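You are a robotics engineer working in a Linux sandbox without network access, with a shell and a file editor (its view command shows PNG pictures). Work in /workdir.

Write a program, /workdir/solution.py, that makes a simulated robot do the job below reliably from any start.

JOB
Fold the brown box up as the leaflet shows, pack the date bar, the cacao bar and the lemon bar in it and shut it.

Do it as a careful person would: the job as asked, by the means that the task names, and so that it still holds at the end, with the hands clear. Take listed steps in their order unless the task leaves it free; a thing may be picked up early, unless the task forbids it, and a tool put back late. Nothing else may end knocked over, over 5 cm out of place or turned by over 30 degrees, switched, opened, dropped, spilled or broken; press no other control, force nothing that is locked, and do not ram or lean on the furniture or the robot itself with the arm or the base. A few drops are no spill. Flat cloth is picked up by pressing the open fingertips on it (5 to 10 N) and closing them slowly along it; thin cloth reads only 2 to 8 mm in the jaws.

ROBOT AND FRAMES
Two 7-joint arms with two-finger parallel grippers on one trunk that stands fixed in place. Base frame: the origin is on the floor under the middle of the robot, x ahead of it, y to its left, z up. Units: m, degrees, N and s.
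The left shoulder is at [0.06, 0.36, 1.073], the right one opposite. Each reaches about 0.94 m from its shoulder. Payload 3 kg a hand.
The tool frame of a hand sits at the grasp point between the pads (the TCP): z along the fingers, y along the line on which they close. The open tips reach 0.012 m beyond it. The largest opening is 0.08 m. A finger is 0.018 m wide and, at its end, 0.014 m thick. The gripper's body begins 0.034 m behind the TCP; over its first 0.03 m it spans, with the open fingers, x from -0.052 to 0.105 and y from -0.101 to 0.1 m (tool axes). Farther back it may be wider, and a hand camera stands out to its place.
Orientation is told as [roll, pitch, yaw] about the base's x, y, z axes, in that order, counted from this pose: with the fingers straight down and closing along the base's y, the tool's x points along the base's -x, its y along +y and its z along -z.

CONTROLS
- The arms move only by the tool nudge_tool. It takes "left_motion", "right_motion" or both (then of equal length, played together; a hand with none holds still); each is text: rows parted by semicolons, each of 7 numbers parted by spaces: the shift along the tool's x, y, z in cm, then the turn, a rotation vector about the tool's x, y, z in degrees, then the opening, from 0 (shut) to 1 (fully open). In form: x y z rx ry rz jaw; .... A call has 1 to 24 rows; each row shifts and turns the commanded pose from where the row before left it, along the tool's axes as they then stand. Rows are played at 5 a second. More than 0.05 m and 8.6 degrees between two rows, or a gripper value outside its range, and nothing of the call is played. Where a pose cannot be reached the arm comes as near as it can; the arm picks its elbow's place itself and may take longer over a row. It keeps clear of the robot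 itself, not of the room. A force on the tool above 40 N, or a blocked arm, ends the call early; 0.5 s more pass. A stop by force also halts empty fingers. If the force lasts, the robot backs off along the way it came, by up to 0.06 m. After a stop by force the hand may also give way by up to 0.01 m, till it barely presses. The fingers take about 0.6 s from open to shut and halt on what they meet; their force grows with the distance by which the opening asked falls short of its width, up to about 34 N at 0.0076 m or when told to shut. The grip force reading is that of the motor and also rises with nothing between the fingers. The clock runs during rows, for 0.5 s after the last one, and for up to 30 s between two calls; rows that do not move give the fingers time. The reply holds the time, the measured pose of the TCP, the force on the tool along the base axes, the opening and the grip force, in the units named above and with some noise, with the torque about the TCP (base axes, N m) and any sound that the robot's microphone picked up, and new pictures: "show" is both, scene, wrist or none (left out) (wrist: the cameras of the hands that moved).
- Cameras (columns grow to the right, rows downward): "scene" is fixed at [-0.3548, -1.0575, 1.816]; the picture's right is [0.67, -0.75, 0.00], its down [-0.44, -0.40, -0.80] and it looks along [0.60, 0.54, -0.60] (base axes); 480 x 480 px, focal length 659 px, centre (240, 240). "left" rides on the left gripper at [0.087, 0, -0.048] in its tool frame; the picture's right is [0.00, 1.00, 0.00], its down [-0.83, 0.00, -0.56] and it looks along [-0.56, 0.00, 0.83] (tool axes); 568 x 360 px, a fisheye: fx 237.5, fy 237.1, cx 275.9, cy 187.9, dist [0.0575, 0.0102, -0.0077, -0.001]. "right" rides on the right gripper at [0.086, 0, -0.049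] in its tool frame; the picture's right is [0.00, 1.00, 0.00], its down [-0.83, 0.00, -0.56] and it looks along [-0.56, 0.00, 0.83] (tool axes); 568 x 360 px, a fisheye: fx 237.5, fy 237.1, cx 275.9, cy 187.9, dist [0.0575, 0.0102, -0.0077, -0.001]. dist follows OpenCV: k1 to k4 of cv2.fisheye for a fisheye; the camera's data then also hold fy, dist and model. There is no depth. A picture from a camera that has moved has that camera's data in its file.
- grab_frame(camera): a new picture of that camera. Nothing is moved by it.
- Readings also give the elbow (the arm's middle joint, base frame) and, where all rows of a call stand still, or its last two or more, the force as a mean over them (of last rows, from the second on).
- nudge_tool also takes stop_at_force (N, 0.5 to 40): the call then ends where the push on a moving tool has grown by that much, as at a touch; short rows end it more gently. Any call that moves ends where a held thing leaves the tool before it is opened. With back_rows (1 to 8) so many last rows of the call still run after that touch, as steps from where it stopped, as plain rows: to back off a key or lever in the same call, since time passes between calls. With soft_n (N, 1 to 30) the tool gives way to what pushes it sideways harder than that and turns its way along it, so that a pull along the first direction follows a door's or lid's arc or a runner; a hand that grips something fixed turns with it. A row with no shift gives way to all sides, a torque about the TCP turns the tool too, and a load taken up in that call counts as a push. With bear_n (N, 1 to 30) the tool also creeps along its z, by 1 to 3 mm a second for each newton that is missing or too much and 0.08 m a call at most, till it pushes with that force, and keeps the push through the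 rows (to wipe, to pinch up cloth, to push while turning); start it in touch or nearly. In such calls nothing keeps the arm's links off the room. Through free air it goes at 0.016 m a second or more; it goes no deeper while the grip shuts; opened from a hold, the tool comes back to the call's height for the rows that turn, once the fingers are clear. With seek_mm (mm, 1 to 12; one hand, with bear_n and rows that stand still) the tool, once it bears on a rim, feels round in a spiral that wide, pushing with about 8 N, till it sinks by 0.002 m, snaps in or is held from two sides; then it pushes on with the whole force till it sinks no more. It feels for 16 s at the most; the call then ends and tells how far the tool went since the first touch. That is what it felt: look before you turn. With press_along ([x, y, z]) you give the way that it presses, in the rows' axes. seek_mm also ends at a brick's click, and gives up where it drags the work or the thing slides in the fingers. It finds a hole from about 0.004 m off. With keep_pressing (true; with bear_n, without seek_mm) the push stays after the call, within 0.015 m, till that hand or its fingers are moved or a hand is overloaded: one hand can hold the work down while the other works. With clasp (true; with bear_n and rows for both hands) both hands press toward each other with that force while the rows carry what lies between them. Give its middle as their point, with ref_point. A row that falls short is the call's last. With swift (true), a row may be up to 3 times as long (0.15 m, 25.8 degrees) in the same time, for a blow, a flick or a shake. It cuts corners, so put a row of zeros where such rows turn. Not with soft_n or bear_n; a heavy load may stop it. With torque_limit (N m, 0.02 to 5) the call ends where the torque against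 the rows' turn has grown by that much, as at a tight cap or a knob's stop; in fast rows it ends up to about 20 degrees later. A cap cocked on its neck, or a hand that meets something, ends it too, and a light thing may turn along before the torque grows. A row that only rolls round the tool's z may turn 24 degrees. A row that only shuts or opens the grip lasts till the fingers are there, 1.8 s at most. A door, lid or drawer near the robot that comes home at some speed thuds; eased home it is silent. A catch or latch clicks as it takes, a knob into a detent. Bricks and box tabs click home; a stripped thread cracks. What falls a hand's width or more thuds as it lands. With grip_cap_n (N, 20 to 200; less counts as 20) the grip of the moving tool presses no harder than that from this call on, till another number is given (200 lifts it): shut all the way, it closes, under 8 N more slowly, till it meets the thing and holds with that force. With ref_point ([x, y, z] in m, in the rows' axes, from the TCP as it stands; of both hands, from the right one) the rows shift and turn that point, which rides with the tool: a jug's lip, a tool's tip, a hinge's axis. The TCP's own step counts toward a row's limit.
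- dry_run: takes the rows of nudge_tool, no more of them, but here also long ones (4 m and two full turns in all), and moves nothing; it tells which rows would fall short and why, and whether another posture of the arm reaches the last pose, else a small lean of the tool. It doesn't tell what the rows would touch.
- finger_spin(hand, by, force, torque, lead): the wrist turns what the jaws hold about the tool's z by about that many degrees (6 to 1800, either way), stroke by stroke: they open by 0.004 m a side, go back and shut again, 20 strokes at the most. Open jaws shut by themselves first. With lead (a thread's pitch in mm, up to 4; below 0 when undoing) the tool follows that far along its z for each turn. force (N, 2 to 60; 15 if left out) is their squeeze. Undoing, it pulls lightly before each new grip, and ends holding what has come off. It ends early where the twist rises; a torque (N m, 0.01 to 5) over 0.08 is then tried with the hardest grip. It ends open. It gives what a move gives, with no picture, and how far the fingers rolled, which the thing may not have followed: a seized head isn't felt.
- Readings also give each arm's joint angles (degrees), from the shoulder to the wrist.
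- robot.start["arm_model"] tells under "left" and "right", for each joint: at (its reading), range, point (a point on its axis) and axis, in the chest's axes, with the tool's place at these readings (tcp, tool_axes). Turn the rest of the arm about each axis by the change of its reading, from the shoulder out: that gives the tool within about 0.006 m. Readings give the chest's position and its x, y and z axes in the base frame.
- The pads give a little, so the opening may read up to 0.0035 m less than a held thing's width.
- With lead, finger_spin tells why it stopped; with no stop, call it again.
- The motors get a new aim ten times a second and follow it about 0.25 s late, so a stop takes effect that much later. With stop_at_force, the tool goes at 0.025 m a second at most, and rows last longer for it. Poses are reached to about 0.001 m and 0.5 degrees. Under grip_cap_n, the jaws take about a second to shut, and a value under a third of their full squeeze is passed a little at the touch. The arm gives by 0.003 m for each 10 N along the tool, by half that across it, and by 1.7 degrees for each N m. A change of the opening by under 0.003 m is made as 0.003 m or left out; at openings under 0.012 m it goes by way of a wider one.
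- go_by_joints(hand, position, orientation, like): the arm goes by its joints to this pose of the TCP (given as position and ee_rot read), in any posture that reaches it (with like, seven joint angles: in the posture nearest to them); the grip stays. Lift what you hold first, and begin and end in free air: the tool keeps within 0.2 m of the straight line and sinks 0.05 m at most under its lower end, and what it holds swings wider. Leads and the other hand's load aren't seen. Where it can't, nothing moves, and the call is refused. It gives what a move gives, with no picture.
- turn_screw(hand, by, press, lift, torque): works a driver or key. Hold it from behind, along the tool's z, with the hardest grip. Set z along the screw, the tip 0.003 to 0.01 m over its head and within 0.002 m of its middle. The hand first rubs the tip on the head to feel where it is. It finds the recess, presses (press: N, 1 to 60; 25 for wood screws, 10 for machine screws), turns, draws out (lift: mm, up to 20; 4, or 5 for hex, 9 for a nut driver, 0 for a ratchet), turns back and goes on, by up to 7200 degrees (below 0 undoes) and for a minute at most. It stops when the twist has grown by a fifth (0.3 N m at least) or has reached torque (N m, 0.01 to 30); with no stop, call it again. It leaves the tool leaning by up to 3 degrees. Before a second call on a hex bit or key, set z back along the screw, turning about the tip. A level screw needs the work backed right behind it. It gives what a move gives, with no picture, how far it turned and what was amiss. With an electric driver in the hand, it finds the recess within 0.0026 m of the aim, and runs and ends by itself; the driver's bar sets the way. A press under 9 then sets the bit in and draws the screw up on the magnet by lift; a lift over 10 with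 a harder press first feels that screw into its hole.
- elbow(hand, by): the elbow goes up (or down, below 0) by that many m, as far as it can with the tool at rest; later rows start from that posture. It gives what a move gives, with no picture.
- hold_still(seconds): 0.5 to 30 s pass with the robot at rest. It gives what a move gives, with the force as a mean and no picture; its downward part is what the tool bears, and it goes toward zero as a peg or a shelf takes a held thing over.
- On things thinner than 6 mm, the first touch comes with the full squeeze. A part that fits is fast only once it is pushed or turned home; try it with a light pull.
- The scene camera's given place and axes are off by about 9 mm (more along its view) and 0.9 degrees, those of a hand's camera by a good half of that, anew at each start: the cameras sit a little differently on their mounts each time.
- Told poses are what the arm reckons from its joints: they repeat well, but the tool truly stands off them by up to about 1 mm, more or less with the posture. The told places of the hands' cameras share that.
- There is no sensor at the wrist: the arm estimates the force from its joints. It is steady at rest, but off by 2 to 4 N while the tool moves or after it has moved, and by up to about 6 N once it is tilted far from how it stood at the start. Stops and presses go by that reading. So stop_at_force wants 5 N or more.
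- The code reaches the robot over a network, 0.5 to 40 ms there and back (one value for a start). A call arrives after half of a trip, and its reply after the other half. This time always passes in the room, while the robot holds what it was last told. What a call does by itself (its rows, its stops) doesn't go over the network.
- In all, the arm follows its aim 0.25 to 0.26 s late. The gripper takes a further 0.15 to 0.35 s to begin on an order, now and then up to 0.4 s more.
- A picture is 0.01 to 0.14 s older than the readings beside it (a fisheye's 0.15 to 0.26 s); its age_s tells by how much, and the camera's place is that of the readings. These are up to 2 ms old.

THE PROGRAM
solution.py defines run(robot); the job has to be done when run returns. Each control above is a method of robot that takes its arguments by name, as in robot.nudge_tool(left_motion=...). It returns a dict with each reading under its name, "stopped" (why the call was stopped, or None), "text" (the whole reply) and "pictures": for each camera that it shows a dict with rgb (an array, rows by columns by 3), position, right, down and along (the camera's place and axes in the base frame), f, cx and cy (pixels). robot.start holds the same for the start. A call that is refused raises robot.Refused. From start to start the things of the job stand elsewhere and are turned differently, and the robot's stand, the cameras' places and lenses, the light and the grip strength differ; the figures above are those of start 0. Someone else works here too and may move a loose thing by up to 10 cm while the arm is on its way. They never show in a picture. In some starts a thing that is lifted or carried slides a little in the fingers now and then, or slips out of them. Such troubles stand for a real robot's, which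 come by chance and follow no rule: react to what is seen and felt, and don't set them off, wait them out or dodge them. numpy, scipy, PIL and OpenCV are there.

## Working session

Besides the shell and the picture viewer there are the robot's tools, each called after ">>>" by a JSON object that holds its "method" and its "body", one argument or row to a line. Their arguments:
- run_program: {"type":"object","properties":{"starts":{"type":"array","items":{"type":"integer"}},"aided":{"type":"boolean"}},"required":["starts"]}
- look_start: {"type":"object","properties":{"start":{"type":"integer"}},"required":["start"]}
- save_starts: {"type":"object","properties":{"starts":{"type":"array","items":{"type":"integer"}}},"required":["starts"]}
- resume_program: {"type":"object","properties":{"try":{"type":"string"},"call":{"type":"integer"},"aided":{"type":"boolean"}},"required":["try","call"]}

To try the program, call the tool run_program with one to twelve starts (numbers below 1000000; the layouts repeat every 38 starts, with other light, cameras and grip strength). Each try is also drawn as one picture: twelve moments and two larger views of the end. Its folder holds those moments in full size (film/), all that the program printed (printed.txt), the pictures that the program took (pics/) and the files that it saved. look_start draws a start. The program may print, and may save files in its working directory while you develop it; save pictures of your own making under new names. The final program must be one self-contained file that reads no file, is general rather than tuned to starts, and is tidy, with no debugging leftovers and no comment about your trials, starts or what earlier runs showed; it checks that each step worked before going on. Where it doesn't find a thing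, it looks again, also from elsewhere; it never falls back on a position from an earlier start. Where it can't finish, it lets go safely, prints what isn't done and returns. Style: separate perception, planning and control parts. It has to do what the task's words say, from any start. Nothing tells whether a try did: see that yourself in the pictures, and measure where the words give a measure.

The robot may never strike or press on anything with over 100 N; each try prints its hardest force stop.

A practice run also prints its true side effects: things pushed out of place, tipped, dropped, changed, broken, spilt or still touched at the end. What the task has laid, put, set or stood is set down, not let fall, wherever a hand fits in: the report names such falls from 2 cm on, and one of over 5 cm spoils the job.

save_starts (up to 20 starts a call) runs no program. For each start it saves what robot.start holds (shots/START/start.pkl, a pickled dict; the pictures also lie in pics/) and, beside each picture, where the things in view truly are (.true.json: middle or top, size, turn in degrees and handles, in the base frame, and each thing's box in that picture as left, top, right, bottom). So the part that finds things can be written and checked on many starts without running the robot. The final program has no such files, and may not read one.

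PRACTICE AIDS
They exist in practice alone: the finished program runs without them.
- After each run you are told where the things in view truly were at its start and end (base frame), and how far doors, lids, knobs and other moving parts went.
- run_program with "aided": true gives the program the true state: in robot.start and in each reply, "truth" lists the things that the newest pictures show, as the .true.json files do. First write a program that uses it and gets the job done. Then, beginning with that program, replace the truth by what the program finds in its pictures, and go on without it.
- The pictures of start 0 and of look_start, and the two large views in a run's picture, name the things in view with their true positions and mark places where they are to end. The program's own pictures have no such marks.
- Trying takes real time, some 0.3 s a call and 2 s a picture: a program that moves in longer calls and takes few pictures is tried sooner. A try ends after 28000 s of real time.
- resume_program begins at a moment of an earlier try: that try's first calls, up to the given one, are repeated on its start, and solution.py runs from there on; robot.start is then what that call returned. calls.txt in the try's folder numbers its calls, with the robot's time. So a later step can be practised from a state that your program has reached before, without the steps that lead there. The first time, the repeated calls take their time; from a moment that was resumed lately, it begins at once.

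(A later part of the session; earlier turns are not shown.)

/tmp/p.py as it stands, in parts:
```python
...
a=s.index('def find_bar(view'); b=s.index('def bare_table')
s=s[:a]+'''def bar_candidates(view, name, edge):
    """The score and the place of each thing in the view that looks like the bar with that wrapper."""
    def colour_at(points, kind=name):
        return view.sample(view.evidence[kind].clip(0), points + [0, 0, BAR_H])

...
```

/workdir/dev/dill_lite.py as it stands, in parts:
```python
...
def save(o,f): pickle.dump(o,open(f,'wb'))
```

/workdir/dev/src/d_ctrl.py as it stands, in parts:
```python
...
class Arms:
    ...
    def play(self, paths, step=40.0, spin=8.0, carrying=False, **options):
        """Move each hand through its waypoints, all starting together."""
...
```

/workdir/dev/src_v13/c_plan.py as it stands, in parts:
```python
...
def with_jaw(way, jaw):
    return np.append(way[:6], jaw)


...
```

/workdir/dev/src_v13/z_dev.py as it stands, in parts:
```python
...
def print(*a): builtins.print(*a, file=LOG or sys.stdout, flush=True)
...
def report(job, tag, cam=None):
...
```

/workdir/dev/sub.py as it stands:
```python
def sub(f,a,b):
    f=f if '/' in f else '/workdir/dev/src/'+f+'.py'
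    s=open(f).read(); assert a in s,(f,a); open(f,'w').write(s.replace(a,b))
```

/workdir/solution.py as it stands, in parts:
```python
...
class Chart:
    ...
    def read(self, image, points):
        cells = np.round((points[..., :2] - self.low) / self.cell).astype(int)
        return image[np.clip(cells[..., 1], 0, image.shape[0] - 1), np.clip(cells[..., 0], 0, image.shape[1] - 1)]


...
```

```bash
cd /workdir; cat dev/src/c_plan.py
```

```text
# ------------------------------------------------------------------ planning
# A waypoint is [x, y, z of the TCP, yaw, lean about x, lean about y, opening].
YAW_MIDDLE = {"left": -85.0, "right": 65.0}
LEFT_SHOULDER = np.array([60.0, 360.0, 333.0])
TIP = (0, 0, 12)
CAMERA = (87, 0, -48)
INNER_CORNER = (-8.5, 0, 11.5)
OUTER_CORNER = (7.5, 0, 12)
PRESS = 9.0
ALOFT = 195.0
ROLL_X = -18.0
BAR_OPEN, BAR_SHUT = 50.0, 29.5
BAR_LIFTS = (24.0, 52.5)
PORCH = (0, -170)
CLUTTER_H = 158.0
MARGINS = (4, 1, -3)


def attitude(way):
    return turn([way[4], way[5], 0]) @ turn([0, 0, way[3]]) @ DOWN


def waypoint(hand, place, at, facing, lean=0.0, toward=None, jaw=0.0, part=TIP):
    """Put `part` of the tool at `at`, the camera side facing one way and the wrist leaning another."""
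    yaw = wrap(place.yaw + facing - 180, YAW_MIDDLE[hand])
    tilt = lean * unit(place.yaw + (facing if toward is None else toward) + 90)
    way = np.array([0, 0, 0, yaw, *tilt, jaw], float)
    way[:3] = place.world(at) - attitude(way) @ part
    return way


def raised(way, by):
    return way + [0, 0, by, 0, 0, 0, 0]


def shifted(way, place, by):
    return way + np.r_[place.axes @ by, np.zeros(4)]


def with_jaw(way, jaw):
    return np.append(way[:6], jaw)


def subdivide(start, path, step, spin):
    """Waypoints through the path that lie no more than a step and a spin apart."""
    ways = []
    for goal in path:
        change = goal - start
        n = int(np.ceil(max(np.linalg.norm(change[:3]) / step, 1.05 * np.linalg.norm(change[3:6]) / spin, 1e-3)))
        ways += [with_jaw(start + change * (i + 1) / n, goal[6]) for i in range(n)]
        start = goal
    return ways


def overlook(hand, at, facing, lean=22.0, height=290.0):
    """The hand's camera above a point; the more the wrist leans away from it, the more steeply it looks down."""
    return waypoint(hand, ROOM, (min(at[0], 630), at[1], height), facing, lean, facing + 180, 56, CAMERA)


def vantages(shift):
    """Three poses from which the left hand sees the table beside the box."""
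    return [overlook("left", np.add(at, shift), facing, lean, 330)
            for at, facing, lean in (((570, 0), 195, 0), ((590, 150), 170, 0), ((630, 80), 180, -14))]


def nearest_bar(scene, depth=np.inf):
    """How far to the right the loose bars reach that lie within `depth` of the table's edge."""
    corners = [bar_block(bar) for name, bar in scene.bars.items() if name in scene.loose]
    return min([points[:, 1].min() for points in corners if points[:, 0].min() < scene.edge + depth], default=0.0)


def lane(scene):
    """The y at which the box can be worked on clear of the bars."""
    return min(-200.0, nearest_bar(scene) - 150, nearest_bar(scene, 160) - 200)


def near_side(box):
    """The side of the flat box that faces the robot, and the spot along it at which to lift it."""
    side = 1 if box.axes[0, 0] < 0 else -1
    return side, side * np.interp(wrap(box.yaw, 0, 180), [-30, 0, 20], [10, -35, -48])


def station(scene, name):
    """Where the box has to lie for a step, so that the panel in question overhangs the table's edge."""
    edge, y = scene.edge, lane(scene)
    square = 180 * round(scene.box.yaw / 180)
    flat = Place(0, 0, np.clip(scene.box.yaw, square - 30, square + 30))
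    side, along = near_side(flat)
    rim, room = flat.world((side * 119, along)), 190 if side > 0 else 300
    return {
        "side": Place(edge - 36 - rim[0], min(-200, nearest_bar(scene) - room), flat.yaw),
        "front": Place(min(edge + 6, 530), y, 270),
        "roll": Place(edge + 98, min(-188, nearest_bar(scene) - 135), 165),
        "lid": Place(edge + 180, y, 90),
        "pack": Place(min(edge + 78, 603), min(-145, nearest_bar(scene, 220) - 115), 163),
    }[name]


def outcomes_of(crease, *bends):
    """The bends at which a crease may come to rest, the wanted one first."""
    return [{crease: bend} for bend in bends]


def hold_down(hand, box, at, facing, lean, skew=0.0):
    """Shut fingers bearing on flat card."""
    toward = facing + np.degrees(np.arctan2(skew, lean))
    corner = (7.5, -13 * np.sign(skew), 12)
    return waypoint(hand, box, (*at, CARD - PRESS), facing, np.hypot(lean, skew), toward, part=corner)


def ease_down(hold):
    return [raised(hold, z) for z in np.arange(PRESS + 3, -1, -3)]


def fold_path(hand, box, hinge, outward, length, stop, end_lean, skew=0.0):
    """Get under an overhanging panel, carry it round and crease it flat on its parent."""
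    def way(uz, lean):
        at = hinge + uz[0] * unit(outward)
        toward = outward + np.degrees(np.arctan2(skew, lean))
        corner = (-8.5, -13 * np.sign(skew), 11.5)
        return waypoint(hand, box, (*at, uz[1]), outward, np.hypot(lean, skew), toward, part=corner)

    def face(angle, radius, push=0.0):
        return radius * unit(angle) + (CARD / 2 - push) * unit(angle - 90) + [0, CARD / 2]

    ramp = 30.0
    below = 12 * unit(270 - ramp)
    enter = [way((length + 9, 15), ramp), way((length + 9, -15), ramp), way((length - 5, -15), ramp)]
    lift = [way(face(a, length) + below, ramp) for a in range(0, 61, 12)]
    over = []
    for a in np.linspace(60, stop, round((stop - 60) / 15) + 1)[1:]:
        share = (a - 60) / (stop - 60)
        radius = length + np.interp(a, [120, 180], [-12, 2] if length > 40 else [-11, 8])
        push = np.interp(a, [60, 135, 165, 180], [1, 4, 3, 4] if length > 40 else [1, 4, 2, -3])
        over.append(way(face(a, radius, push), ramp + (end_lean - ramp) * share))
    if stop > 90:
        leave = [face(a, length - 8) for a in (150, 120, 90) if a < stop] + [(length - 2, length + 12)]
    else:
        leave = [face(55, length - 8), (length, length / 2), (length + 5, length)]
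    return enter, lift, over, [way(uz, end_lean) for uz in leave]


def astride(hand, box, side, at, lean, jaw, back=0.0, spin=0.0):
    """Jaws across a side wall that leans outward, ready for a spin; `at` is (inward, along the box, up the wall)."""
    facing = wrap(box.yaw + 90 + spin / 2, 235, 180) - box.yaw - spin / 2
    point = turn([0, side * lean, 0]) @ [-side * at[0], at[1], at[2]] + [side * SIDE_X, 0, CARD / 2]
    return waypoint(hand, box, point, facing, np.hypot(lean, back), np.degrees(np.arctan2(back, side * lean)), jaw)


def ear_path(hand, box, side, end):
    """Sweep an ear round with one finger, then pinch it flat on the side wall."""
    def way(inward, along, lean, jaw=44.0, up=22.0):
        return astride(hand, box, side, (inward, end * (EAR_Y - along), up), lean, jaw)

    enter = [way(-68, -38, 6, up=60), way(-68, -38, 6, up=24)]
    sweep = [way(*p) for p in ((-34, -40, 8), (-15, -32, 11), (-3, -15, 14), (1, 5, 14), (1, 24, 14))]
    pinch = [way(1, 24, 14, 0)] * 4
    leave = [way(1, 24, 14)] * 3 + [way(3, 0, 14), way(3, -22, 14), way(3, -22, 14, up=60)]
    return enter, sweep, pinch, leave


def slide_path(grip, box, route):
    """The waypoints of a hand that takes the box along the route."""
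    path, last = [], box
    for goal in route:
        n = int(max(abs(goal.yaw - last.yaw) / 7.5, np.linalg.norm(goal.xy - last.xy) / 15)) + 1
        for share in np.arange(1, n + 1) / n:
            place = Place(*(last.xy + (goal.xy - last.xy) * share), last.yaw + (goal.yaw - last.yaw) * share)
            spin = place.yaw - box.yaw
            tilt = turn([0, 0, spin])[:2, :2] @ grip[4:6]
            path.append(np.r_[place.world(box.local(grip[:3])), grip[3] + spin, tilt, grip[6]])
        last = goal
    return path


def side_grip(hand, box, side, end, lean=18.0, jaw=50.0, up=20.0):
    """A hold on a side wall near one end, the wrist leaning out past that end."""
    return astride(hand, box, side, (0, end * 42, up), lean, jaw, end * 12)


def roll_path(box, creased):
    """Push the front wall upright, turn the inner wall over its top and fork it down inside.

    A wall that is already creased at its top stands less high, so the fingers then pass lower.
    """
    jaw = 31.0
    inward = np.sign(attitude(waypoint("left", box, (0, 0, 0), 0))[:, 1] @ box.axes[:, 1])

    def way(uz, lean, across, opening=jaw):
        height = min(uz[1], 0.3 * uz[1] + 38.5) if creased else uz[1]
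        return waypoint("left", box, (ROLL_X, -WALL_Y - uz[0], height), 0, lean, -90, opening, (0, inward * across, 12))

    back = jaw / 2 + 13.5
    enter = way((102, 37), 10, back)
    lift = [way(uz, lean, back) for uz, lean in (((84, 38), 12), ((72, 44), 17), ((58, 56), 27))]
    lift += [way(uz, 32, back) for uz in ((44, 66), (30, 73), (15, 77), (1, 78))]
    over = [way(uz, lean, back) for uz, lean in (((-14, 77), 32), ((-26, 73), 32), ((-36, 65), 31), ((-42, 54), 30))]
    over.append(way((0.5, 30), 25, -jaw / 2))
    down = [way((0.5, z), lean, -jaw / 2) for z, lean in ((27, 18), (23, 9), (19, 0), (7, 0))]
    pinch = way((-TOP_L / 2, 8), 0, 0, 0)
    return enter, lift, over, down, pinch


def lid_face(hinge, angle, radius):
    """A point of the lid's outer face, behind and above the foot of the back wall."""
    return np.array([0, CARD / 2 + hinge]) + radius * unit(angle) + CARD / 2 * unit(angle - 90)


def back_path(box, x, start):
    """Get under the end of the lid and bring it upright together with the back wall."""
    def way(uz):
        return waypoint("right", box, (x, WALL_Y + uz[0], uz[1]), 90, 30, part=INNER_CORNER)

    length, below = BACK_L + LID_L, 14 * unit(240)
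    first = lid_face(0, start, length) + below
    enter = [way((length + 24, 60)), way((length + 24, 30)), way((length + 14, first[1])), way(first)]
    lift = [way(lid_face(0, a, length) + below) for a in np.linspace(start, 55, 6)]
    lift += [way(lid_face(0, a, length - 16)) for a in (65, 77, 90)]
    leave = [way(lid_face(0, a, length - 16)) for a in (75, 60)]
    leave += [way(lid_face(0, a, length) + below) for a in (45, 30, 20)]
    return enter, lift, leave + [way((length + 20, 60))]


def on_lid(box, at, lean, across):
    """The right hand, open along the box, with a point of its front finger at `at` (behind the back wall, up)."""
    facing, jaw = 0, 57.0
    ahead = -np.sign(attitude(waypoint("right", box, (0, 0, 0), facing))[:, 1] @ box.axes[:, 1])
    part = (0, ahead * (jaw / 2 + across), 12)
    return waypoint("right", box, (0, WALL_Y + at[0], at[1]), facing, lean, 90, jaw, part)


def lid_path(box, start):
    """Raise the back wall by the end of the lid, then bring the lid over till the rear finger backs the wall."""
    length, below = BACK_L + LID_L, 10 * unit(261)
    first = lid_face(0, start, length) + below
    enter = [on_lid(box, first + step, 30, 13) for step in ((22, 25), (22, 0), (8, 0))]
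    lift = [on_lid(box, lid_face(0, a, length) + below, 30, 13) for a in np.linspace(start, 60, 4)]
    lift += [on_lid(box, lid_face(0, a, length - 16), 30, 13) for a in (70, 80, 90)]
    lift += [on_lid(box, lid_face(BACK_L, 180 - gape, radius), 32, 13) for gape, radius in ((75, 104), (60, 88))]
    lower = [on_lid(box, lid_face(BACK_L, 180 - gape, radius), 34, 13)
             for gape, radius in ((48, 72), (40, 65), (33, 63))]
    return enter, lift, lower + [over_lid(box, a) for a in (27, 22)]


def over_lid(box, gape, push=2.5):
    """One finger on the nearly shut lid, the other behind the back wall."""
    lean, radius = (np.interp(gape, [0, 10, 22, 27], v) for v in ([15, 25, 34, 34], [53, 52, 51.5, 51]))
    return raised(on_lid(box, lid_face(BACK_L, 180 - gape, radius), lean, 0), -push)


def at_flap(box, gape, bend, radius=20.0):
    """The left hand on the flap while that is bent by `bend` on a lid that stands open by `gape`."""
    angle = 180 - gape + bend
    y, z = [WALL_Y, CARD / 2 + BACK_L] + LID_L * unit(180 - gape) + radius * unit(angle) + CARD / 2 * unit(angle - 90)
    return waypoint("left", box, (0, y, z), 270, 22, part=INNER_CORNER)


def on_front(box):
    """The left hand bearing on the top of the front wall."""
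    return waypoint("left", box, (0, -69, 46.5 - PRESS + 3), 270, 34, part=OUTER_CORNER)


def hand_points(jaw):
    """Points on the hand that face the table, in the tool's axes."""
    fingers = [(x, side * (jaw / 2 + y), z) for side in SIDES for x in (-9, 0, 9)
               for y, z in ((0, 12), (7, 12), (14, 12), (20, -4), (26, -22))]
    body = [(side * x, y, z) for side in SIDES for y in range(-100, 101, 10) for x, z in ((18, -31), (31, -85))]
    camera = [(x, side * 17, -44) for side in SIDES for x in range(-55, 116, 10)]
    wrist = [(*55 * unit(angle), z) for angle in range(0, 360, 20) for z in (-100, -160)]
    return np.array(fingers + body + camera + wrist)


def wrist_joint(way):
    """The middle of the left arm's wrist joint in this pose, and its axis, which points to the forearm's side."""
    along = attitude(way)[:, 2]
    arm = way[:3] - 207 * along - LEFT_SHOULDER
    across = arm - (arm @ along) * along
    across /= np.linalg.norm(across)
    return way[:3] - 207 * along - 88 * across, np.cross(across, along)


def within_reach(way, spare):
    """Whether the left arm can take this pose without stretching or twisting to its ends."""
    arm = wrist_joint(way)[0] - LEFT_SHOULDER
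    twist = way[3] + 180 - np.degrees(np.arctan2(arm[1], arm[0]))
    return np.linalg.norm(arm) < 708 - spare and spare - 5 < twist < 275 - spare


class Relief:
    """How high things stand around one bar, each taken to be wider than it is by a margin."""

    def __init__(self, scene, name, margin):
        self.chart, self.margin = scene.chart, margin
        self.heights = CLUTTER_H * (self.chart.distance(scene.clutter) < 6 + margin)
        bars = [bar_block(bar) for key, bar in scene.bars.items() if key != name]
        for solid in bars + plates(scene.box, scene.bends):
            self.heights = np.maximum(self.heights, self.chart.paint([solid], max(margin, 1)) * (solid[:, 2].max() + 1))

    def overlap(self, points):
        return np.sum(points[..., 2] < self.chart.read(self.heights, points))

    def admits(self, path):
        """Whether the left hand can go along the path, which keeps one attitude and opening."""
        if not all(within_reach(way, self.margin) for way in path):
            return False
        points = hand_points(path[0][6]) @ attitude(path[0]).T
        middle, axis = wrist_joint(path[0])
        housing = middle - path[0][:3] + np.outer(np.arange(-50, 131, 20), axis) - [0, 0, 48]
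        points = np.vstack([points, housing])
        return not any(self.overlap(way[:3] + points) for way in [path[0], *subdivide(path[0], path[1:], 12, 8)])


def pick_path(relief, bar, box):
    """A grasp across the bar and a low way from there to the front of the box, or None."""
    for lift in BAR_LIFTS:
        for facing in wrap(bar.yaw + 90, 110, 180) + np.array([0, 180]):
            grasp = waypoint("left", ROOM, (*bar.xy, 5), facing, jaw=BAR_OPEN)
            porch = waypoint("left", ROOM, (*box.world(PORCH), 5 + lift), facing, jaw=BAR_OPEN)
            path = [grasp, raised(grasp, lift), porch]
            load, route = bar_points(bar) - grasp[:3], subdivide(path[1], [porch], 12, 8)
            if relief.admits(path) and not any(relief.overlap(way[:3] + load) for way in route):
                return path
    return None


def bar_points(bar):
    return bar.world([(x, y, 0) for x in np.linspace(-BAR_W, BAR_W, 5) / 2 for y in np.linspace(-BAR_L, BAR_L, 11) / 2])


def presses(bar):
    """Poses in which the lowest corner of a fingertip bears on the bar's top, the surest first."""
    spots = [(0, 0)] + [(x, y) for x in (0, -9, 9) for y in (-31, 31)]
    choices = product((0, 70), spots, (12, 20, 28, 35, 41), range(90, 271, 18), range(-30, 270, 15))
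    for jaw, at, lean, toward, facing in choices:
        way = waypoint("left", ROOM, bar.world((*at, BAR_H - 3)), facing, lean, toward, jaw, (0, 0, 0))
        corners = np.array([(x, side * (jaw / 2 + 13), 12) for x in (-8, 8) for side in SIDES]) @ attitude(way).T
        yield shifted(way, ROOM, -corners[corners[:, 2].argmin()])


def free_spots(scene, name, margin):
    """The shifts, the shortest first, that slide a bar freely to where it can be grasped."""
    bar, tight, wide = scene.bars[name], Relief(scene, name, margin), Relief(scene, name, margin + 8)
    shifts = Chart((-300, -300), (300, 300), 15.0).points.reshape(-1, 3)
    points = bar_points(bar)
    for shift in shifts[np.argsort(np.linalg.norm(shifts, axis=1))[1:]]:
        spot = Place(*bar.xy + shift[:2], bar.yaw)
        if spot.xy[0] < scene.edge + 55 or wide.overlap(points + shift):
            continue
        rubs = max(tight.overlap(points + shift * share) for share in np.linspace(0, 1, 12)) > tight.overlap(points)
        if not rubs and pick_path(wide, spot, scene.box):
            yield shift


def pull_path(scene, name, margin):
    """A way to draw a bar by its top to where it can be grasped: the first pose and the shift, or None."""
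    relief = Relief(scene, name, margin)
    shifts = list(islice(free_spots(scene, name, margin), 40))
    for press in presses(scene.bars[name]):
        if relief.admits([press, raised(press, 60)]):
            for shift in shifts:
                if relief.admits([press, shifted(press, ROOM, shift)]):
                    return press, shift
    return None


def next_move(scene):
    """The first loose bar that can be got at, and either the path that takes it or the pull that frees it.

    A bar that lies askew in the box has to be put right before any other.
    """
    inside = np.abs(scene.box.local(scene.bars[scene.loose[0]].xy)).max() < SIDE_X
    for margin, name in product(MARGINS, scene.loose[:1] if inside else scene.loose):
        pick = pick_path(Relief(scene, name, MARGINS[0]), scene.bars[name], scene.box)
        pull = None if pick else pull_path(scene, name, margin)
        if pick or pull:
            return name, pick, pull
    raise Trouble("the %s bar cannot be reached" % scene.loose[0])


def in_box(box, x, jaw, lift=0.0):
    """The left hand at the height at which it sets a bar on the box's floor."""
    return waypoint("left", box, (x, 2, CARD + 5.5 + lift), 270, jaw=jaw)


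def berth(scene, name):
    """Where across the box a bar lies, or None unless it lies lengthwise within it."""
    bar = scene.bars[name]
    x, y = scene.box.local(bar.xy)
    return x if abs(x) < 66 and abs(y) < 24 and abs(wrap(bar.yaw - scene.box.yaw, 0, 180)) < 15 else None
```

```bash
cd /workdir/dev; python3 -c "
from sub import sub
sub('e_job', 'arms.play({\"left\": [grasp] + [with_jaw(grasp, jaw)] * 5}); report(self, \"picked\")', 'arms.play({\"left\": [grasp, with_jaw(grasp, jaw)]}); report(self, \"picked\")')
"; grep -n picked src/e_job.py; cd ..; python3 dev/loc.py build 0 99 1; cat /tmp/s.sh; ls runs | tail -5
```

```text
358:        arms.play({"left": [grasp, with_jaw(grasp, jaw)]}); report(self, "picked")
# summary of a run: s.sh NNN
for d in /workdir/runs/$1_start*; do s=${d##*start}; echo "#### $s ($((s%38))) $(grep -c LOOK $d/log.txt) looks; last: $(grep '^==' $d/log.txt | tail -1 | cut -c1-50)"; grep -E "^  > (left|right|stop|HALT)|^==|TROUBLE|UNW|PULL" $d/log.txt | grep -v "HALT stopped\|HALT a pose" | grep -B1 -v "^==" | grep -v "^--" | sed -E 's/out of reach, approached as far as the arm can//; s/\(the readings.*//; s/^ *\. .*(UNW[A-Z]* [A-Za-z]*).*/  \1/; s/^ *\. .*(PULL[^;]*).*/  \1/; s/^(== [0-9]).* t /\1 t /; s/ +/ /g' | cut -c1-120 | tr '\n' '|'; echo; done
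060_start2
061_start160
062_start160
063_start2
064_start160
```

>>> {"method": "run_program", "body": {
  "starts": [160,80,48,89],
  "aided": false
}}

```text
start 160: the program ran to its end; ended at 794 s after 415 calls; force stops 0; side effects: none; picture: runs/065_start160/film.png
truly, at the start (base frame, m): brown box middle [0.713, -0.129, 0.741], turned -162.0 degrees; date bar middle [0.659, 0.159, 0.749], turned -159.0 degrees; brown box inside top [0.714, -0.13, 0.743], turned -162.0 degrees; cacao bar middle [0.788, 0.049, 0.749], turned -103.0 degrees; lemon bar middle [0.912, 0.134, 0.749], turned 139.0 degrees; brown box right side middle [0.615, -0.161, 0.741], turned to 0.0 degrees (shut 90.0, open 0.0); brown box right back ear middle [0.645, -0.249, 0.741], turned to 0.0 degrees (shut 90.0, open 0.0); brown box right front ear middle [0.585, -0.071, 0.741], turned to -0.0 degrees (shut 90.0, open 0.0); pothos cutting middle [0.669, 0.285, 0.824], turned -20.0 degrees; brown box back wall middle [0.743, -0.217, 0.741], turned to -0.0 degrees (shut 90.0, open 0.0); brown box front wall middle [0.684, -0.04, 0.741], turned to -0.0 degrees (shut 90.0, open 0.0); pothos cutting middle [0.723, 0.285, 0.824], turned 20.0 degrees; glass tube middle [0.669, 0.375, 0.813], turned -90.0 degrees; brown box right lid wing middle [0.683, -0.333, 0.741], turned to 0.0 degrees (shut 90.0, open 0.0); brown box wall top middle [0.676, -0.017, 0.741], turned to -0.0 degrees (shut 90.0, open 0.0); brown box inner wall middle [0.668, 0.007, 0.741], turned to 0.0 degrees (shut 90.0, open 0.0)
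truly, at the end (base frame, m): brown box middle [0.605, -0.144, 0.741], turned 163.0 degrees; date bar middle [0.557, -0.13, 0.752], turned 165.0 degrees; brown box inside top [0.605, -0.146, 0.743], turned 163.0 degrees; cacao bar middle [0.655, -0.163, 0.752], turned 162.0 degrees; lemon bar middle [0.606, -0.144, 0.752], turned 164.0 degrees; pothos cutting middle [0.669, 0.285, 0.824], turned -20.0 degrees; pothos cutting middle [0.723, 0.285, 0.824], turned 20.0 degrees; glass tube middle [0.669, 0.375, 0.813], turned -90.0 degrees; cutting holder middle [0.75, 0.285, 0.777], turned -90.0 degrees; pothos cutting middle [0.777, 0.285, 0.824], turned -5.0 degrees; glass tube middle [0.723, 0.375, 0.813], turned -90.0 degrees; brown box wall top middle [0.625, -0.079, 0.785], turned to 87.5 degrees (shut 90.0, open 0.0); brown box front wall middle [0.626, -0.075, 0.763], turned to 89.3 degrees (shut 90.0, open 0.0); brown box inner wall middle [0.624, -0.082, 0.764], turned to 91.6 degrees (shut 90.0, open 0.0); brown box lid flap middle [0.622, -0.086, 0.766], turned to 86.5 degrees (shut 90.0, open 0.0); brown box right side middle [0.527, -0.121, 0.763], turned to 89.7 degrees (shut 90.0, open 0.0)
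truly, parts that move: brown box right side turns from 90 (shut) to 0 (open) degrees: 0 at the start, 0 to 134.8 on the way, 89.7 at the end; brown box right back ear turns from 90 (shut) to 0 (open) degrees: 0 at the start, -1 to 172 on the way, 91.6 at the end; brown box right front ear turns from 90 (shut) to 0 (open) degrees: -0 at the start, -1 to 172 on the way, 89.5 at the end; brown box back wall turns from 90 (shut) to 0 (open) degrees: -0 at the start, -1 to 90.7 on the way, 87.4 at the end; brown box front wall turns from 90 (shut) to 0 (open) degrees: -0 at the start, -0.1 to 92.7 on the way, 89.3 at the end; brown box right lid wing turns from 90 (shut) to 0 (open) degrees: 0 at the start, 0 to 172 on the way, 88.4 at the end; brown box wall top turns from 90 (shut) to 0 (open) degrees: -0 at the start, -0 to 97.7 on the way, 87.5 at the end; brown box inner wall turns from 90 (shut) to 0 (open) degrees: 0 at the start, 0 to 108.6 on the way, 91.6 at the end

start 80: the program ran to its end; ended at 757 s after 406 calls; force stops 0; side effects: none; picture: runs/065_start80/film.png
truly, at the start (base frame, m): brown box middle [0.693, -0.174, 0.741], turned 157.0 degrees; date bar middle [0.615, 0.105, 0.749], turned 111.0 degrees; brown box inside top [0.692, -0.176, 0.743], turned 157.0 degrees; cacao bar middle [0.739, 0.027, 0.749], turned -111.0 degrees; lemon bar middle [0.846, 0.04, 0.749], turned -31.0 degrees; pothos cutting middle [0.669, 0.185, 0.824], turned -20.0 degrees; glass tube middle [0.669, 0.275, 0.813], turned -90.0 degrees; pothos cutting middle [0.723, 0.185, 0.824], turned 20.0 degrees; glass tube middle [0.723, 0.275, 0.813], turned -90.0 degrees; brown box right back ear middle [0.562, -0.22, 0.741], turned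 to 0.0 degrees (shut 90.0, open 0.0); pothos cutting middle [0.777, 0.185, 0.824], turned -5.0 degrees; brown box right lid wing middle [0.536, -0.308, 0.741], turned to 0.0 degrees (shut 90.0, open 0.0); glass tube middle [0.777, 0.275, 0.813], turned -90.0 degrees; cutting holder middle [0.75, 0.185, 0.777], turned -90.0 degrees; brown box back wall middle [0.657, -0.26, 0.741], turned to -0.0 degrees (shut 90.0, open 0.0); brown box lid middle [0.623, -0.341, 0.741], turned to 0.0 degrees (shut 90.0, open 0.0)
truly, at the end (base frame, m): brown box middle [0.606, -0.145, 0.741], turned 163.0 degrees; date bar middle [0.558, -0.126, 0.752], turned 159.0 degrees; brown box inside top [0.605, -0.147, 0.743], turned 163.0 degrees; cacao bar middle [0.656, -0.164, 0.752], turned 159.0 degrees; lemon bar middle [0.607, -0.146, 0.752], turned -17.0 degrees; pothos cutting middle [0.669, 0.185, 0.824], turned -20.0 degrees; glass tube middle [0.669, 0.275, 0.813], turned -90.0 degrees; pothos cutting middle [0.723, 0.185, 0.824], turned 20.0 degrees; glass tube middle [0.723, 0.275, 0.813], turned -90.0 degrees; cutting holder middle [0.75, 0.185, 0.777], turned -90.0 degrees; pothos cutting middle [0.777, 0.185, 0.824], turned -5.0 degrees; glass tube middle [0.777, 0.275, 0.813], turned -90.0 degrees; tube holder middle [0.75, 0.275, 0.755], turned -90.0 degrees; brown box wall top middle [0.625, -0.08, 0.785], turned to 88.1 degrees (shut 90.0, open 0.0); brown box front wall middle [0.626, -0.077, 0.763], turned to 89.3 degrees (shut 90.0, open 0.0); brown box inner wall middle [0.624, -0.083, 0.764], turned to 91.0 degrees (shut 90.0, open 0.0)
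truly, parts that move: brown box right back ear turns from 90 (shut) to 0 (open) degrees: 0 at the start, -4.2 to 172.1 on the way, 89.4 at the end; brown box right lid wing turns from 90 (shut) to 0 (open) degrees: 0 at the start, 0 to 172 on the way, 88.6 at the end; brown box back wall turns from 90 (shut) to 0 (open) degrees: -0 at the start, -1.2 to 90.7 on the way, 87.2 at the end; brown box lid turns from 90 (shut) to 0 (open) degrees: 0 at the start, -1.8 to 94.9 on the way, 94.9 at the end; brown box right side turns from 90 (shut) to 0 (open) degrees: 0 at the start, 0 to 136.9 on the way, 89.7 at the end; brown box front wall turns from 90 (shut) to 0 (open) degrees: -0 at the start, -0.1 to 92.4 on the way, 89.3 at the end; brown box left side turns from 90 (shut) to 0 (open) degrees: 0 at the start, 0 to 137.2 on the way, 89.6 at the end; brown box left back ear turns from 90 (shut) to 0 (open) degrees: 0 at the start, -4.6 to 172 on the way, 89.3 at the end

start 48: the program ran to its end; ended at 773 s after 406 calls; force stops 0; side effects: none; picture: runs/065_start48/film.png
truly, at the start (base frame, m): brown box middle [0.704, -0.184, 0.741], turned 179.0 degrees; date bar middle [0.647, 0.11, 0.749], turned 160.0 degrees; brown box inside top [0.704, -0.185, 0.743], turned 179.0 degrees; cacao bar middle [0.816, 0.047, 0.749], turned 40.0 degrees; lemon bar middle [0.747, 0.19, 0.749], turned -13.0 degrees; brown box right side middle [0.601, -0.182, 0.741], turned to 0.0 degrees (shut 90.0, open 0.0); brown box right back ear middle [0.6, -0.274, 0.741], turned to 0.0 degrees (shut 90.0, open 0.0); pothos cutting middle [0.669, 0.285, 0.824], turned -20.0 degrees; brown box right front ear middle [0.603, -0.086, 0.741], turned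 to -0.0 degrees (shut 90.0, open 0.0); pothos cutting middle [0.723, 0.285, 0.824], turned 20.0 degrees; brown box right lid wing middle [0.608, -0.366, 0.741], turned to 0.0 degrees (shut 90.0, open 0.0); glass tube middle [0.669, 0.375, 0.813], turned -90.0 degrees; brown box back wall middle [0.702, -0.277, 0.741], turned to -0.0 degrees (shut 90.0, open 0.0); brown box front wall middle [0.706, -0.09, 0.741], turned to -0.0 degrees (shut 90.0, open 0.0); pothos cutting middle [0.777, 0.285, 0.824], turned -5.0 degrees; brown box lid middle [0.701, -0.365, 0.741], turned to 0.0 degrees (shut 90.0, open 0.0)
truly, at the end (base frame, m): brown box middle [0.605, -0.143, 0.741], turned 163.0 degrees; date bar middle [0.558, -0.124, 0.752], turned 162.0 degrees; brown box inside top [0.605, -0.145, 0.743], turned 163.0 degrees; cacao bar middle [0.658, -0.159, 0.752], turned -17.0 degrees; lemon bar middle [0.607, -0.146, 0.752], turned -17.0 degrees; pothos cutting middle [0.669, 0.285, 0.824], turned -20.0 degrees; pothos cutting middle [0.723, 0.285, 0.824], turned 20.0 degrees; glass tube middle [0.669, 0.375, 0.813], turned -90.0 degrees; cutting holder middle [0.75, 0.285, 0.777], turned -90.0 degrees; pothos cutting middle [0.777, 0.285, 0.824], turned -5.0 degrees; glass tube middle [0.723, 0.375, 0.813], turned -90.0 degrees; brown box wall top middle [0.625, -0.078, 0.785], turned to 86.0 degrees (shut 90.0, open 0.0); brown box front wall middle [0.626, -0.075, 0.763], turned to 89.3 degrees (shut 90.0, open 0.0); brown box inner wall middle [0.624, -0.081, 0.764], turned to 93.1 degrees (shut 90.0, open 0.0); brown box right side middle [0.527, -0.119, 0.763], turned to 89.8 degrees (shut 90.0, open 0.0); brown box right lid wing middle [0.53, -0.125, 0.765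], turned to 88.3 degrees (shut 90.0, open 0.0)
truly, parts that move: brown box right side turns from 90 (shut) to 0 (open) degrees: 0 at the start, 0 to 135.4 on the way, 89.8 at the end; brown box right back ear turns from 90 (shut) to 0 (open) degrees: 0 at the start, -1.8 to 172 on the way, 89.5 at the end; brown box right front ear turns from 90 (shut) to 0 (open) degrees: -0 at the start, -1.8 to 172 on the way, 89.5 at the end; brown box right lid wing turns from 90 (shut) to 0 (open) degrees: 0 at the start, 0 to 172 on the way, 88.3 at the end; brown box back wall turns from 90 (shut) to 0 (open) degrees: -0 at the start, -1.3 to 90.7 on the way, 87.5 at the end; brown box front wall turns from 90 (shut) to 0 (open) degrees: -0 at the start, -0.1 to 92.5 on the way, 89.3 at the end; brown box lid turns from 90 (shut) to 0 (open) degrees: 0 at the start, -1.7 to 95 on the way, 95 at the end; brown box left side turns from 90 (shut) to 0 (open) degrees: 0 at the start, 0 to 137.2 on the way, 89.6 at the end

start 89: the program ran to its end; ended at 761 s after 401 calls; force stops 0; side effects: none; picture: runs/065_start89/film.png
truly, at the start (base frame, m): brown box middle [0.722, -0.226, 0.741], turned 167.0 degrees; date bar middle [0.597, -0.035, 0.749], turned 76.0 degrees; brown box inside top [0.722, -0.228, 0.743], turned 167.0 degrees; cacao bar middle [0.87, 0.085, 0.749], turned -105.0 degrees; lemon bar middle [0.717, 0.002, 0.749], turned -170.0 degrees; pothos cutting middle [0.669, 0.185, 0.824], turned -20.0 degrees; pothos cutting middle [0.723, 0.185, 0.824], turned 20.0 degrees; glass tube middle [0.669, 0.275, 0.813], turned -90.0 degrees; brown box right back ear middle [0.601, -0.292, 0.741], turned to 0.0 degrees (shut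 90.0, open 0.0); pothos cutting middle [0.777, 0.185, 0.824], turned -5.0 degrees; brown box right lid wing middle [0.589, -0.383, 0.741], turned to 0.0 degrees (shut 90.0, open 0.0); glass tube middle [0.723, 0.275, 0.813], turned -90.0 degrees; brown box right side middle [0.622, -0.202, 0.741], turned to 0.0 degrees (shut 90.0, open 0.0); cutting holder middle [0.75, 0.185, 0.777], turned -90.0 degrees; brown box back wall middle [0.701, -0.317, 0.741], turned to -0.0 degrees (shut 90.0, open 0.0); brown box lid middle [0.68, -0.402, 0.741], turned to 0.0 degrees (shut 90.0, open 0.0)
truly, at the end (base frame, m): brown box middle [0.606, -0.179, 0.741], turned 163.0 degrees; date bar middle [0.556, -0.162, 0.752], turned -13.0 degrees; brown box inside top [0.605, -0.18, 0.743], turned 163.0 degrees; cacao bar middle [0.609, -0.18, 0.752], turned 163.0 degrees; lemon bar middle [0.66, -0.193, 0.752], turned 163.0 degrees; pothos cutting middle [0.669, 0.185, 0.824], turned -20.0 degrees; glass tube middle [0.669, 0.275, 0.813], turned -90.0 degrees; pothos cutting middle [0.723, 0.185, 0.824], turned 20.0 degrees; glass tube middle [0.723, 0.275, 0.813], turned -90.0 degrees; cutting holder middle [0.75, 0.185, 0.777], turned -90.0 degrees; pothos cutting middle [0.777, 0.185, 0.824], turned -5.0 degrees; glass tube middle [0.777, 0.275, 0.813], turned -90.0 degrees; tube holder middle [0.75, 0.275, 0.755], turned -90.0 degrees; pothos cutting middle [0.831, 0.185, 0.824], turned 10.0 degrees; brown box back wall middle [0.585, -0.248, 0.763], turned to 87.3 degrees (shut 90.0, open 0.0); brown box wall top middle [0.626, -0.113, 0.785], turned to 85.2 degrees (shut 90.0, open 0.0)
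truly, parts that move: brown box right back ear turns from 90 (shut) to 0 (open) degrees: 0 at the start, -1.4 to 172 on the way, 89.4 at the end; brown box right lid wing turns from 90 (shut) to 0 (open) degrees: 0 at the start, 0 to 172 on the way, 88.3 at the end; brown box right side turns from 90 (shut) to 0 (open) degrees: 0 at the start, 0 to 135.2 on the way, 89.8 at the end; brown box back wall turns from 90 (shut) to 0 (open) degrees: -0 at the start, -1.1 to 90.6 on the way, 87.3 at the end; brown box lid turns from 90 (shut) to 0 (open) degrees: 0 at the start, -1.5 to 95.6 on the way, 95.6 at the end; brown box front wall turns from 90 (shut) to 0 (open) degrees: -0 at the start, -0.1 to 92.6 on the way, 89.3 at the end; brown box right front ear turns from 90 (shut) to 0 (open) degrees: -0 at the start, -1.4 to 172 on the way, 89.5 at the end; brown box left side turns from 90 (shut) to 0 (open) degrees: 0 at the start, 0 to 136.9 on the way, 89.7 at the end
```

```bash
cd /workdir; bash /tmp/s.sh 065; for d in runs/065_start*; do echo $d; grep -E "^(picked|placed)|^over .*w(2[0-9]|3[0-9]).* \| r|JAW" $d/log.txt | sed -E 's/\| r e.*//; s/.*(JAW [0-9. ]{4})[0-9]* /\1 /' | tail -12 | cut -c1-110; done
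```

```text
#### 160 (8) 22 looks; last: == 10 end t 789.0
== 3 t 128.1| UNWOUND right|== 8 t 539.9| PULL date [652. 150. 31. -60. -12. 0. 0.] (629.0, 160.5, 21.0 deg) | PULL cacao [ 785. 37. 31. -165. -12. 0. 0.] (774.5, 64.0, 77.0 deg) | PULL lemon [ 883. 126. 32. -180. 11. -33. 0.] (791.5, 132.5, 137.0 deg) |
#### 48 (10) 22 looks; last: == 10 end t 770.2
== 3 t 122.9| UNWOUND right|== 8 t 535.0| PULL cacao [808. 36. 31. -60. -19. -6. 0.] (757.0, 45.0, 39.0 deg) | PULL lemon [759. 185. 32. 60. 12. -16. 0.] (747.5, 127.5, 167.0 deg) |
#### 80 (4) 22 looks; last: == 10 end t 753.6
== 3 t 120.1| UNWOUND right|== 8 t 522.2| PULL date [ 624. 94. 30. -165. -0. -12. 0.] (585.5, 89.0, 111.5 deg) | PULL lemon [ 842. 49. 31. -165. 9. -27. 0.] (753.5, 21.5, 148.5 deg) |
#### 89 (13) 22 looks; last: == 10 end t 758.4
== 3 t 123.2| UNWOUND right|== 8 t 529.2| PULL cacao [873. 81. 35. 60. 13. -39. 0.] (748.5, 24.0, 74.5 deg) |
runs/065_start160
picked    t 590.3 | l e(-0.4 -0.1 -0.1) F(0.6 -0.2 -0.3) w30.1 g8 
over      t 596.7 | l e(-0.7 0.3 -0.2) F(0.3 -0.2 -1.0) w30.1 g9 
placed    t 601.8 | l e(-1.1 0.4 -0.1) F(-0.7 -0.1 -1.3) w40.3 g0 
JAW 29.1 28.625 ; areas [0.] ; share 0.92
picked    t 660.1 | l e(-1.1 -0.5 -0.1) F(-1.7 -0.3 -1.4) w31.0 g16 
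over      t 667.9 | l e(-2.1 -0.3 0.5) F(0.5 -0.4 -1.6) w31.0 g16 
placed    t 672.9 | l e(-1.8 -0.3 1.5) F(-0.5 -1.4 -1.7) w40.0 g0 
JAW 29.1 28.625 ; areas [0.] ; share 0.92
picked    t 730.9 | l e(0.0 -0.2 -0.2) F(0.5 -1.2 0.0) w31.6 g17 
over      t 737.4 | l e(-0.2 1.0 -0.5) F(-0.6 -0.1 -2.5) w31.6 g17 
placed    t 742.6 | l e(-0.7 1.4 -1.2) F(0.6 -0.2 -1.4) w40.6 g0 
JAW 29.8 29.25 ; areas [0.] ; share 0.91
runs/065_start48
picked    t 578.3 | l e(-0.5 0.8 0.0) F(-0.4 1.2 0.1) w30.1 g8 
over      t 582.6 | l e(0.2 0.2 -0.7) F(-0.4 0.2 0.6) w29.9 g8 
placed    t 588.3 | l e(0.3 0.4 -1.0) F(-0.5 0.7 0.0) w39.8 g0 
JAW 29.2 28.75 ; areas [0.] ; share 0.91
picked    t 642.6 | l e(0.1 -0.3 1.0) F(0.4 0.9 0.3) w31.1 g13 
over      t 649.1 | l e(-0.6 0.5 -0.7) F(0.0 1.2 1.0) w31.1 g13 
placed    t 654.1 | l e(0.3 -0.2 -0.3) F(-0.2 -0.3 0.5) w40.1 g0 
JAW 30.0 29.5 ; areas [0.] ; share 0.93
picked    t 714.6 | l e(-0.1 -0.1 0.6) F(-0.8 0.8 3.3) w31.6 g14 
over      t 719.6 | l e(1.3 -0.6 0.1) F(0.8 1.3 -0.1) w31.6 g14 
placed    t 724.8 | l e(1.1 -0.8 -0.1) F(0.3 -0.3 0.2) w39.6 g0 
JAW 30.0 29.5 ; areas [0.] ; share 0.92
runs/065_start80
picked    t 575.5 | l e(0.0 -0.6 0.8) F(-0.4 0.5 0.6) w30.2 g10 
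over      t 581.7 | l e(-0.2 -0.1 1.2) F(0.4 0.1 0.0) w30.2 g10 
placed    t 586.9 | l e(-0.5 -0.1 0.4) F(0.2 -1.0 0.5) w40.3 g0 
JAW 29.7 29.375 ; areas [0.] ; share 0.91
picked    t 630.6 | l e(-0.5 -1.0 0.1) F(0.3 1.0 1.2) w31.1 g19 
over      t 638.3 | l e(1.2 -0.0 0.7) F(1.4 1.7 0.5) w31.1 g20 
placed    t 643.5 | l e(1.6 -0.1 0.5) F(0.3 -0.6 1.2) w40.0 g0 
JAW 29.1 28.625 ; areas [0.] ; share 0.89
picked    t 697.2 | l e(1.1 -0.5 0.2) F(-0.6 0.9 1.3) w31.6 g15 
over      t 701.9 | l e(-0.1 0.4 1.2) F(0.4 1.6 -0.3) w31.6 g15 
placed    t 707.4 | l e(0.4 0.7 0.7) F(-0.1 -0.6 0.8) w39.5 g0 
JAW 30.0 29.5 ; areas [0.] ; share 0.91
runs/065_start89
picked    t 569.7 | l e(0.1 -0.8 0.3) F(0.4 -0.7 -0.4) w30.8 g11 
over      t 576.5 | l e(-0.9 -0.7 0.0) F(1.2 0.7 -0.7) w30.8 g12 
placed    t 581.7 | l e(-0.4 -0.7 0.3) F(2.1 0.2 -2.2) w39.8 g0 
JAW 29.7 29.125 ; areas [0.] ; share 0.94
picked    t 627.4 | l e(0.3 -0.8 -0.4) F(1.7 0.5 3.3) w31.5 g16 
over      t 632.1 | l e(0.4 -0.4 -0.7) F(1.5 2.0 0.3) w31.5 g16 
placed    t 637.3 | l e(0.7 -0.2 0.1) F(1.5 0.6 -0.8) w39.6 g0 
JAW 29.7 29.25 ; areas [0.] ; share 0.92
picked    t 701.7 | l e(1.1 -0.1 -0.8) F(2.1 0.3 1.0) w31.5 g13 
over      t 708.9 | l e(2.1 -0.6 -1.8) F(2.5 0.0 -1.9) w31.5 g12 
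placed    t 714.1 | l e(2.1 -0.2 -2.0) F(0.2 -0.5 -0.9) w40.5 g0 
JAW 29.7 29.25 ; areas [0.] ; share 0.92
```

```bash
cd /workdir; cat > /tmp/ends.py <<'E'
import sys,glob,os
from PIL import Image, ImageDraw
run=sys.argv[1]; ds=sorted(glob.glob('/workdir/runs/%s_start*'%run),key=lambda d:int(d.split('start')[-1]))
n=3 if len(ds)>4 else 2; W,H=460,300
S=Image.new('RGB',(n*W,((len(ds)+n-1)//n)*H))
for i,d in enumerate(ds):
    f=sorted(glob.glob(d+'/pics/*_right.png'))[-1]; im=Image.open(f).convert('RGB').crop((130,60,430,256)).resize((W,H),Image.LANCZOS)
    ImageDraw.Draw(im).text((4,4),d.split('_')[-1],fill=(255,0,0)); S.paste(im,((i%n)*W,(i//n)*H))
    p=d+'/printed.txt'; print(d.split('/')[-1],repr(open(p).read()[:200]) if os.path.exists(p) else None)
S.save('/workdir/dev/v/a.png')
E
python3 /tmp/ends.py 065; python3 dev/loc.py final; cp solution.py dev/final_066.py; diff solution.py dev/final_053.py; awk 'length>120' solution.py | wc -l; python3 -m pyflakes solution.py 2>&1 | head; ls runs/065_start160
```

```text
065_start48 ''
065_start80 ''
065_start89 ''
065_start160 ''
1376c1376
<         arms.play({"left": [grasp, with_jaw(grasp, jaw)]})
---
>         arms.play({"left": [grasp] + [with_jaw(grasp, jaw)] * 5})
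0
python3.13: No module named pyflakes
calls.txt
film
film.png
joints.txt
log.txt
pics
printed.txt
solution.py
state_0.pkl
state_1.pkl
state_10.pkl
state_2.pkl
state_3.pkl
state_4.pkl
state_5.pkl
state_6.pkl
state_7.pkl
state_8.pkl
state_9.pkl
```

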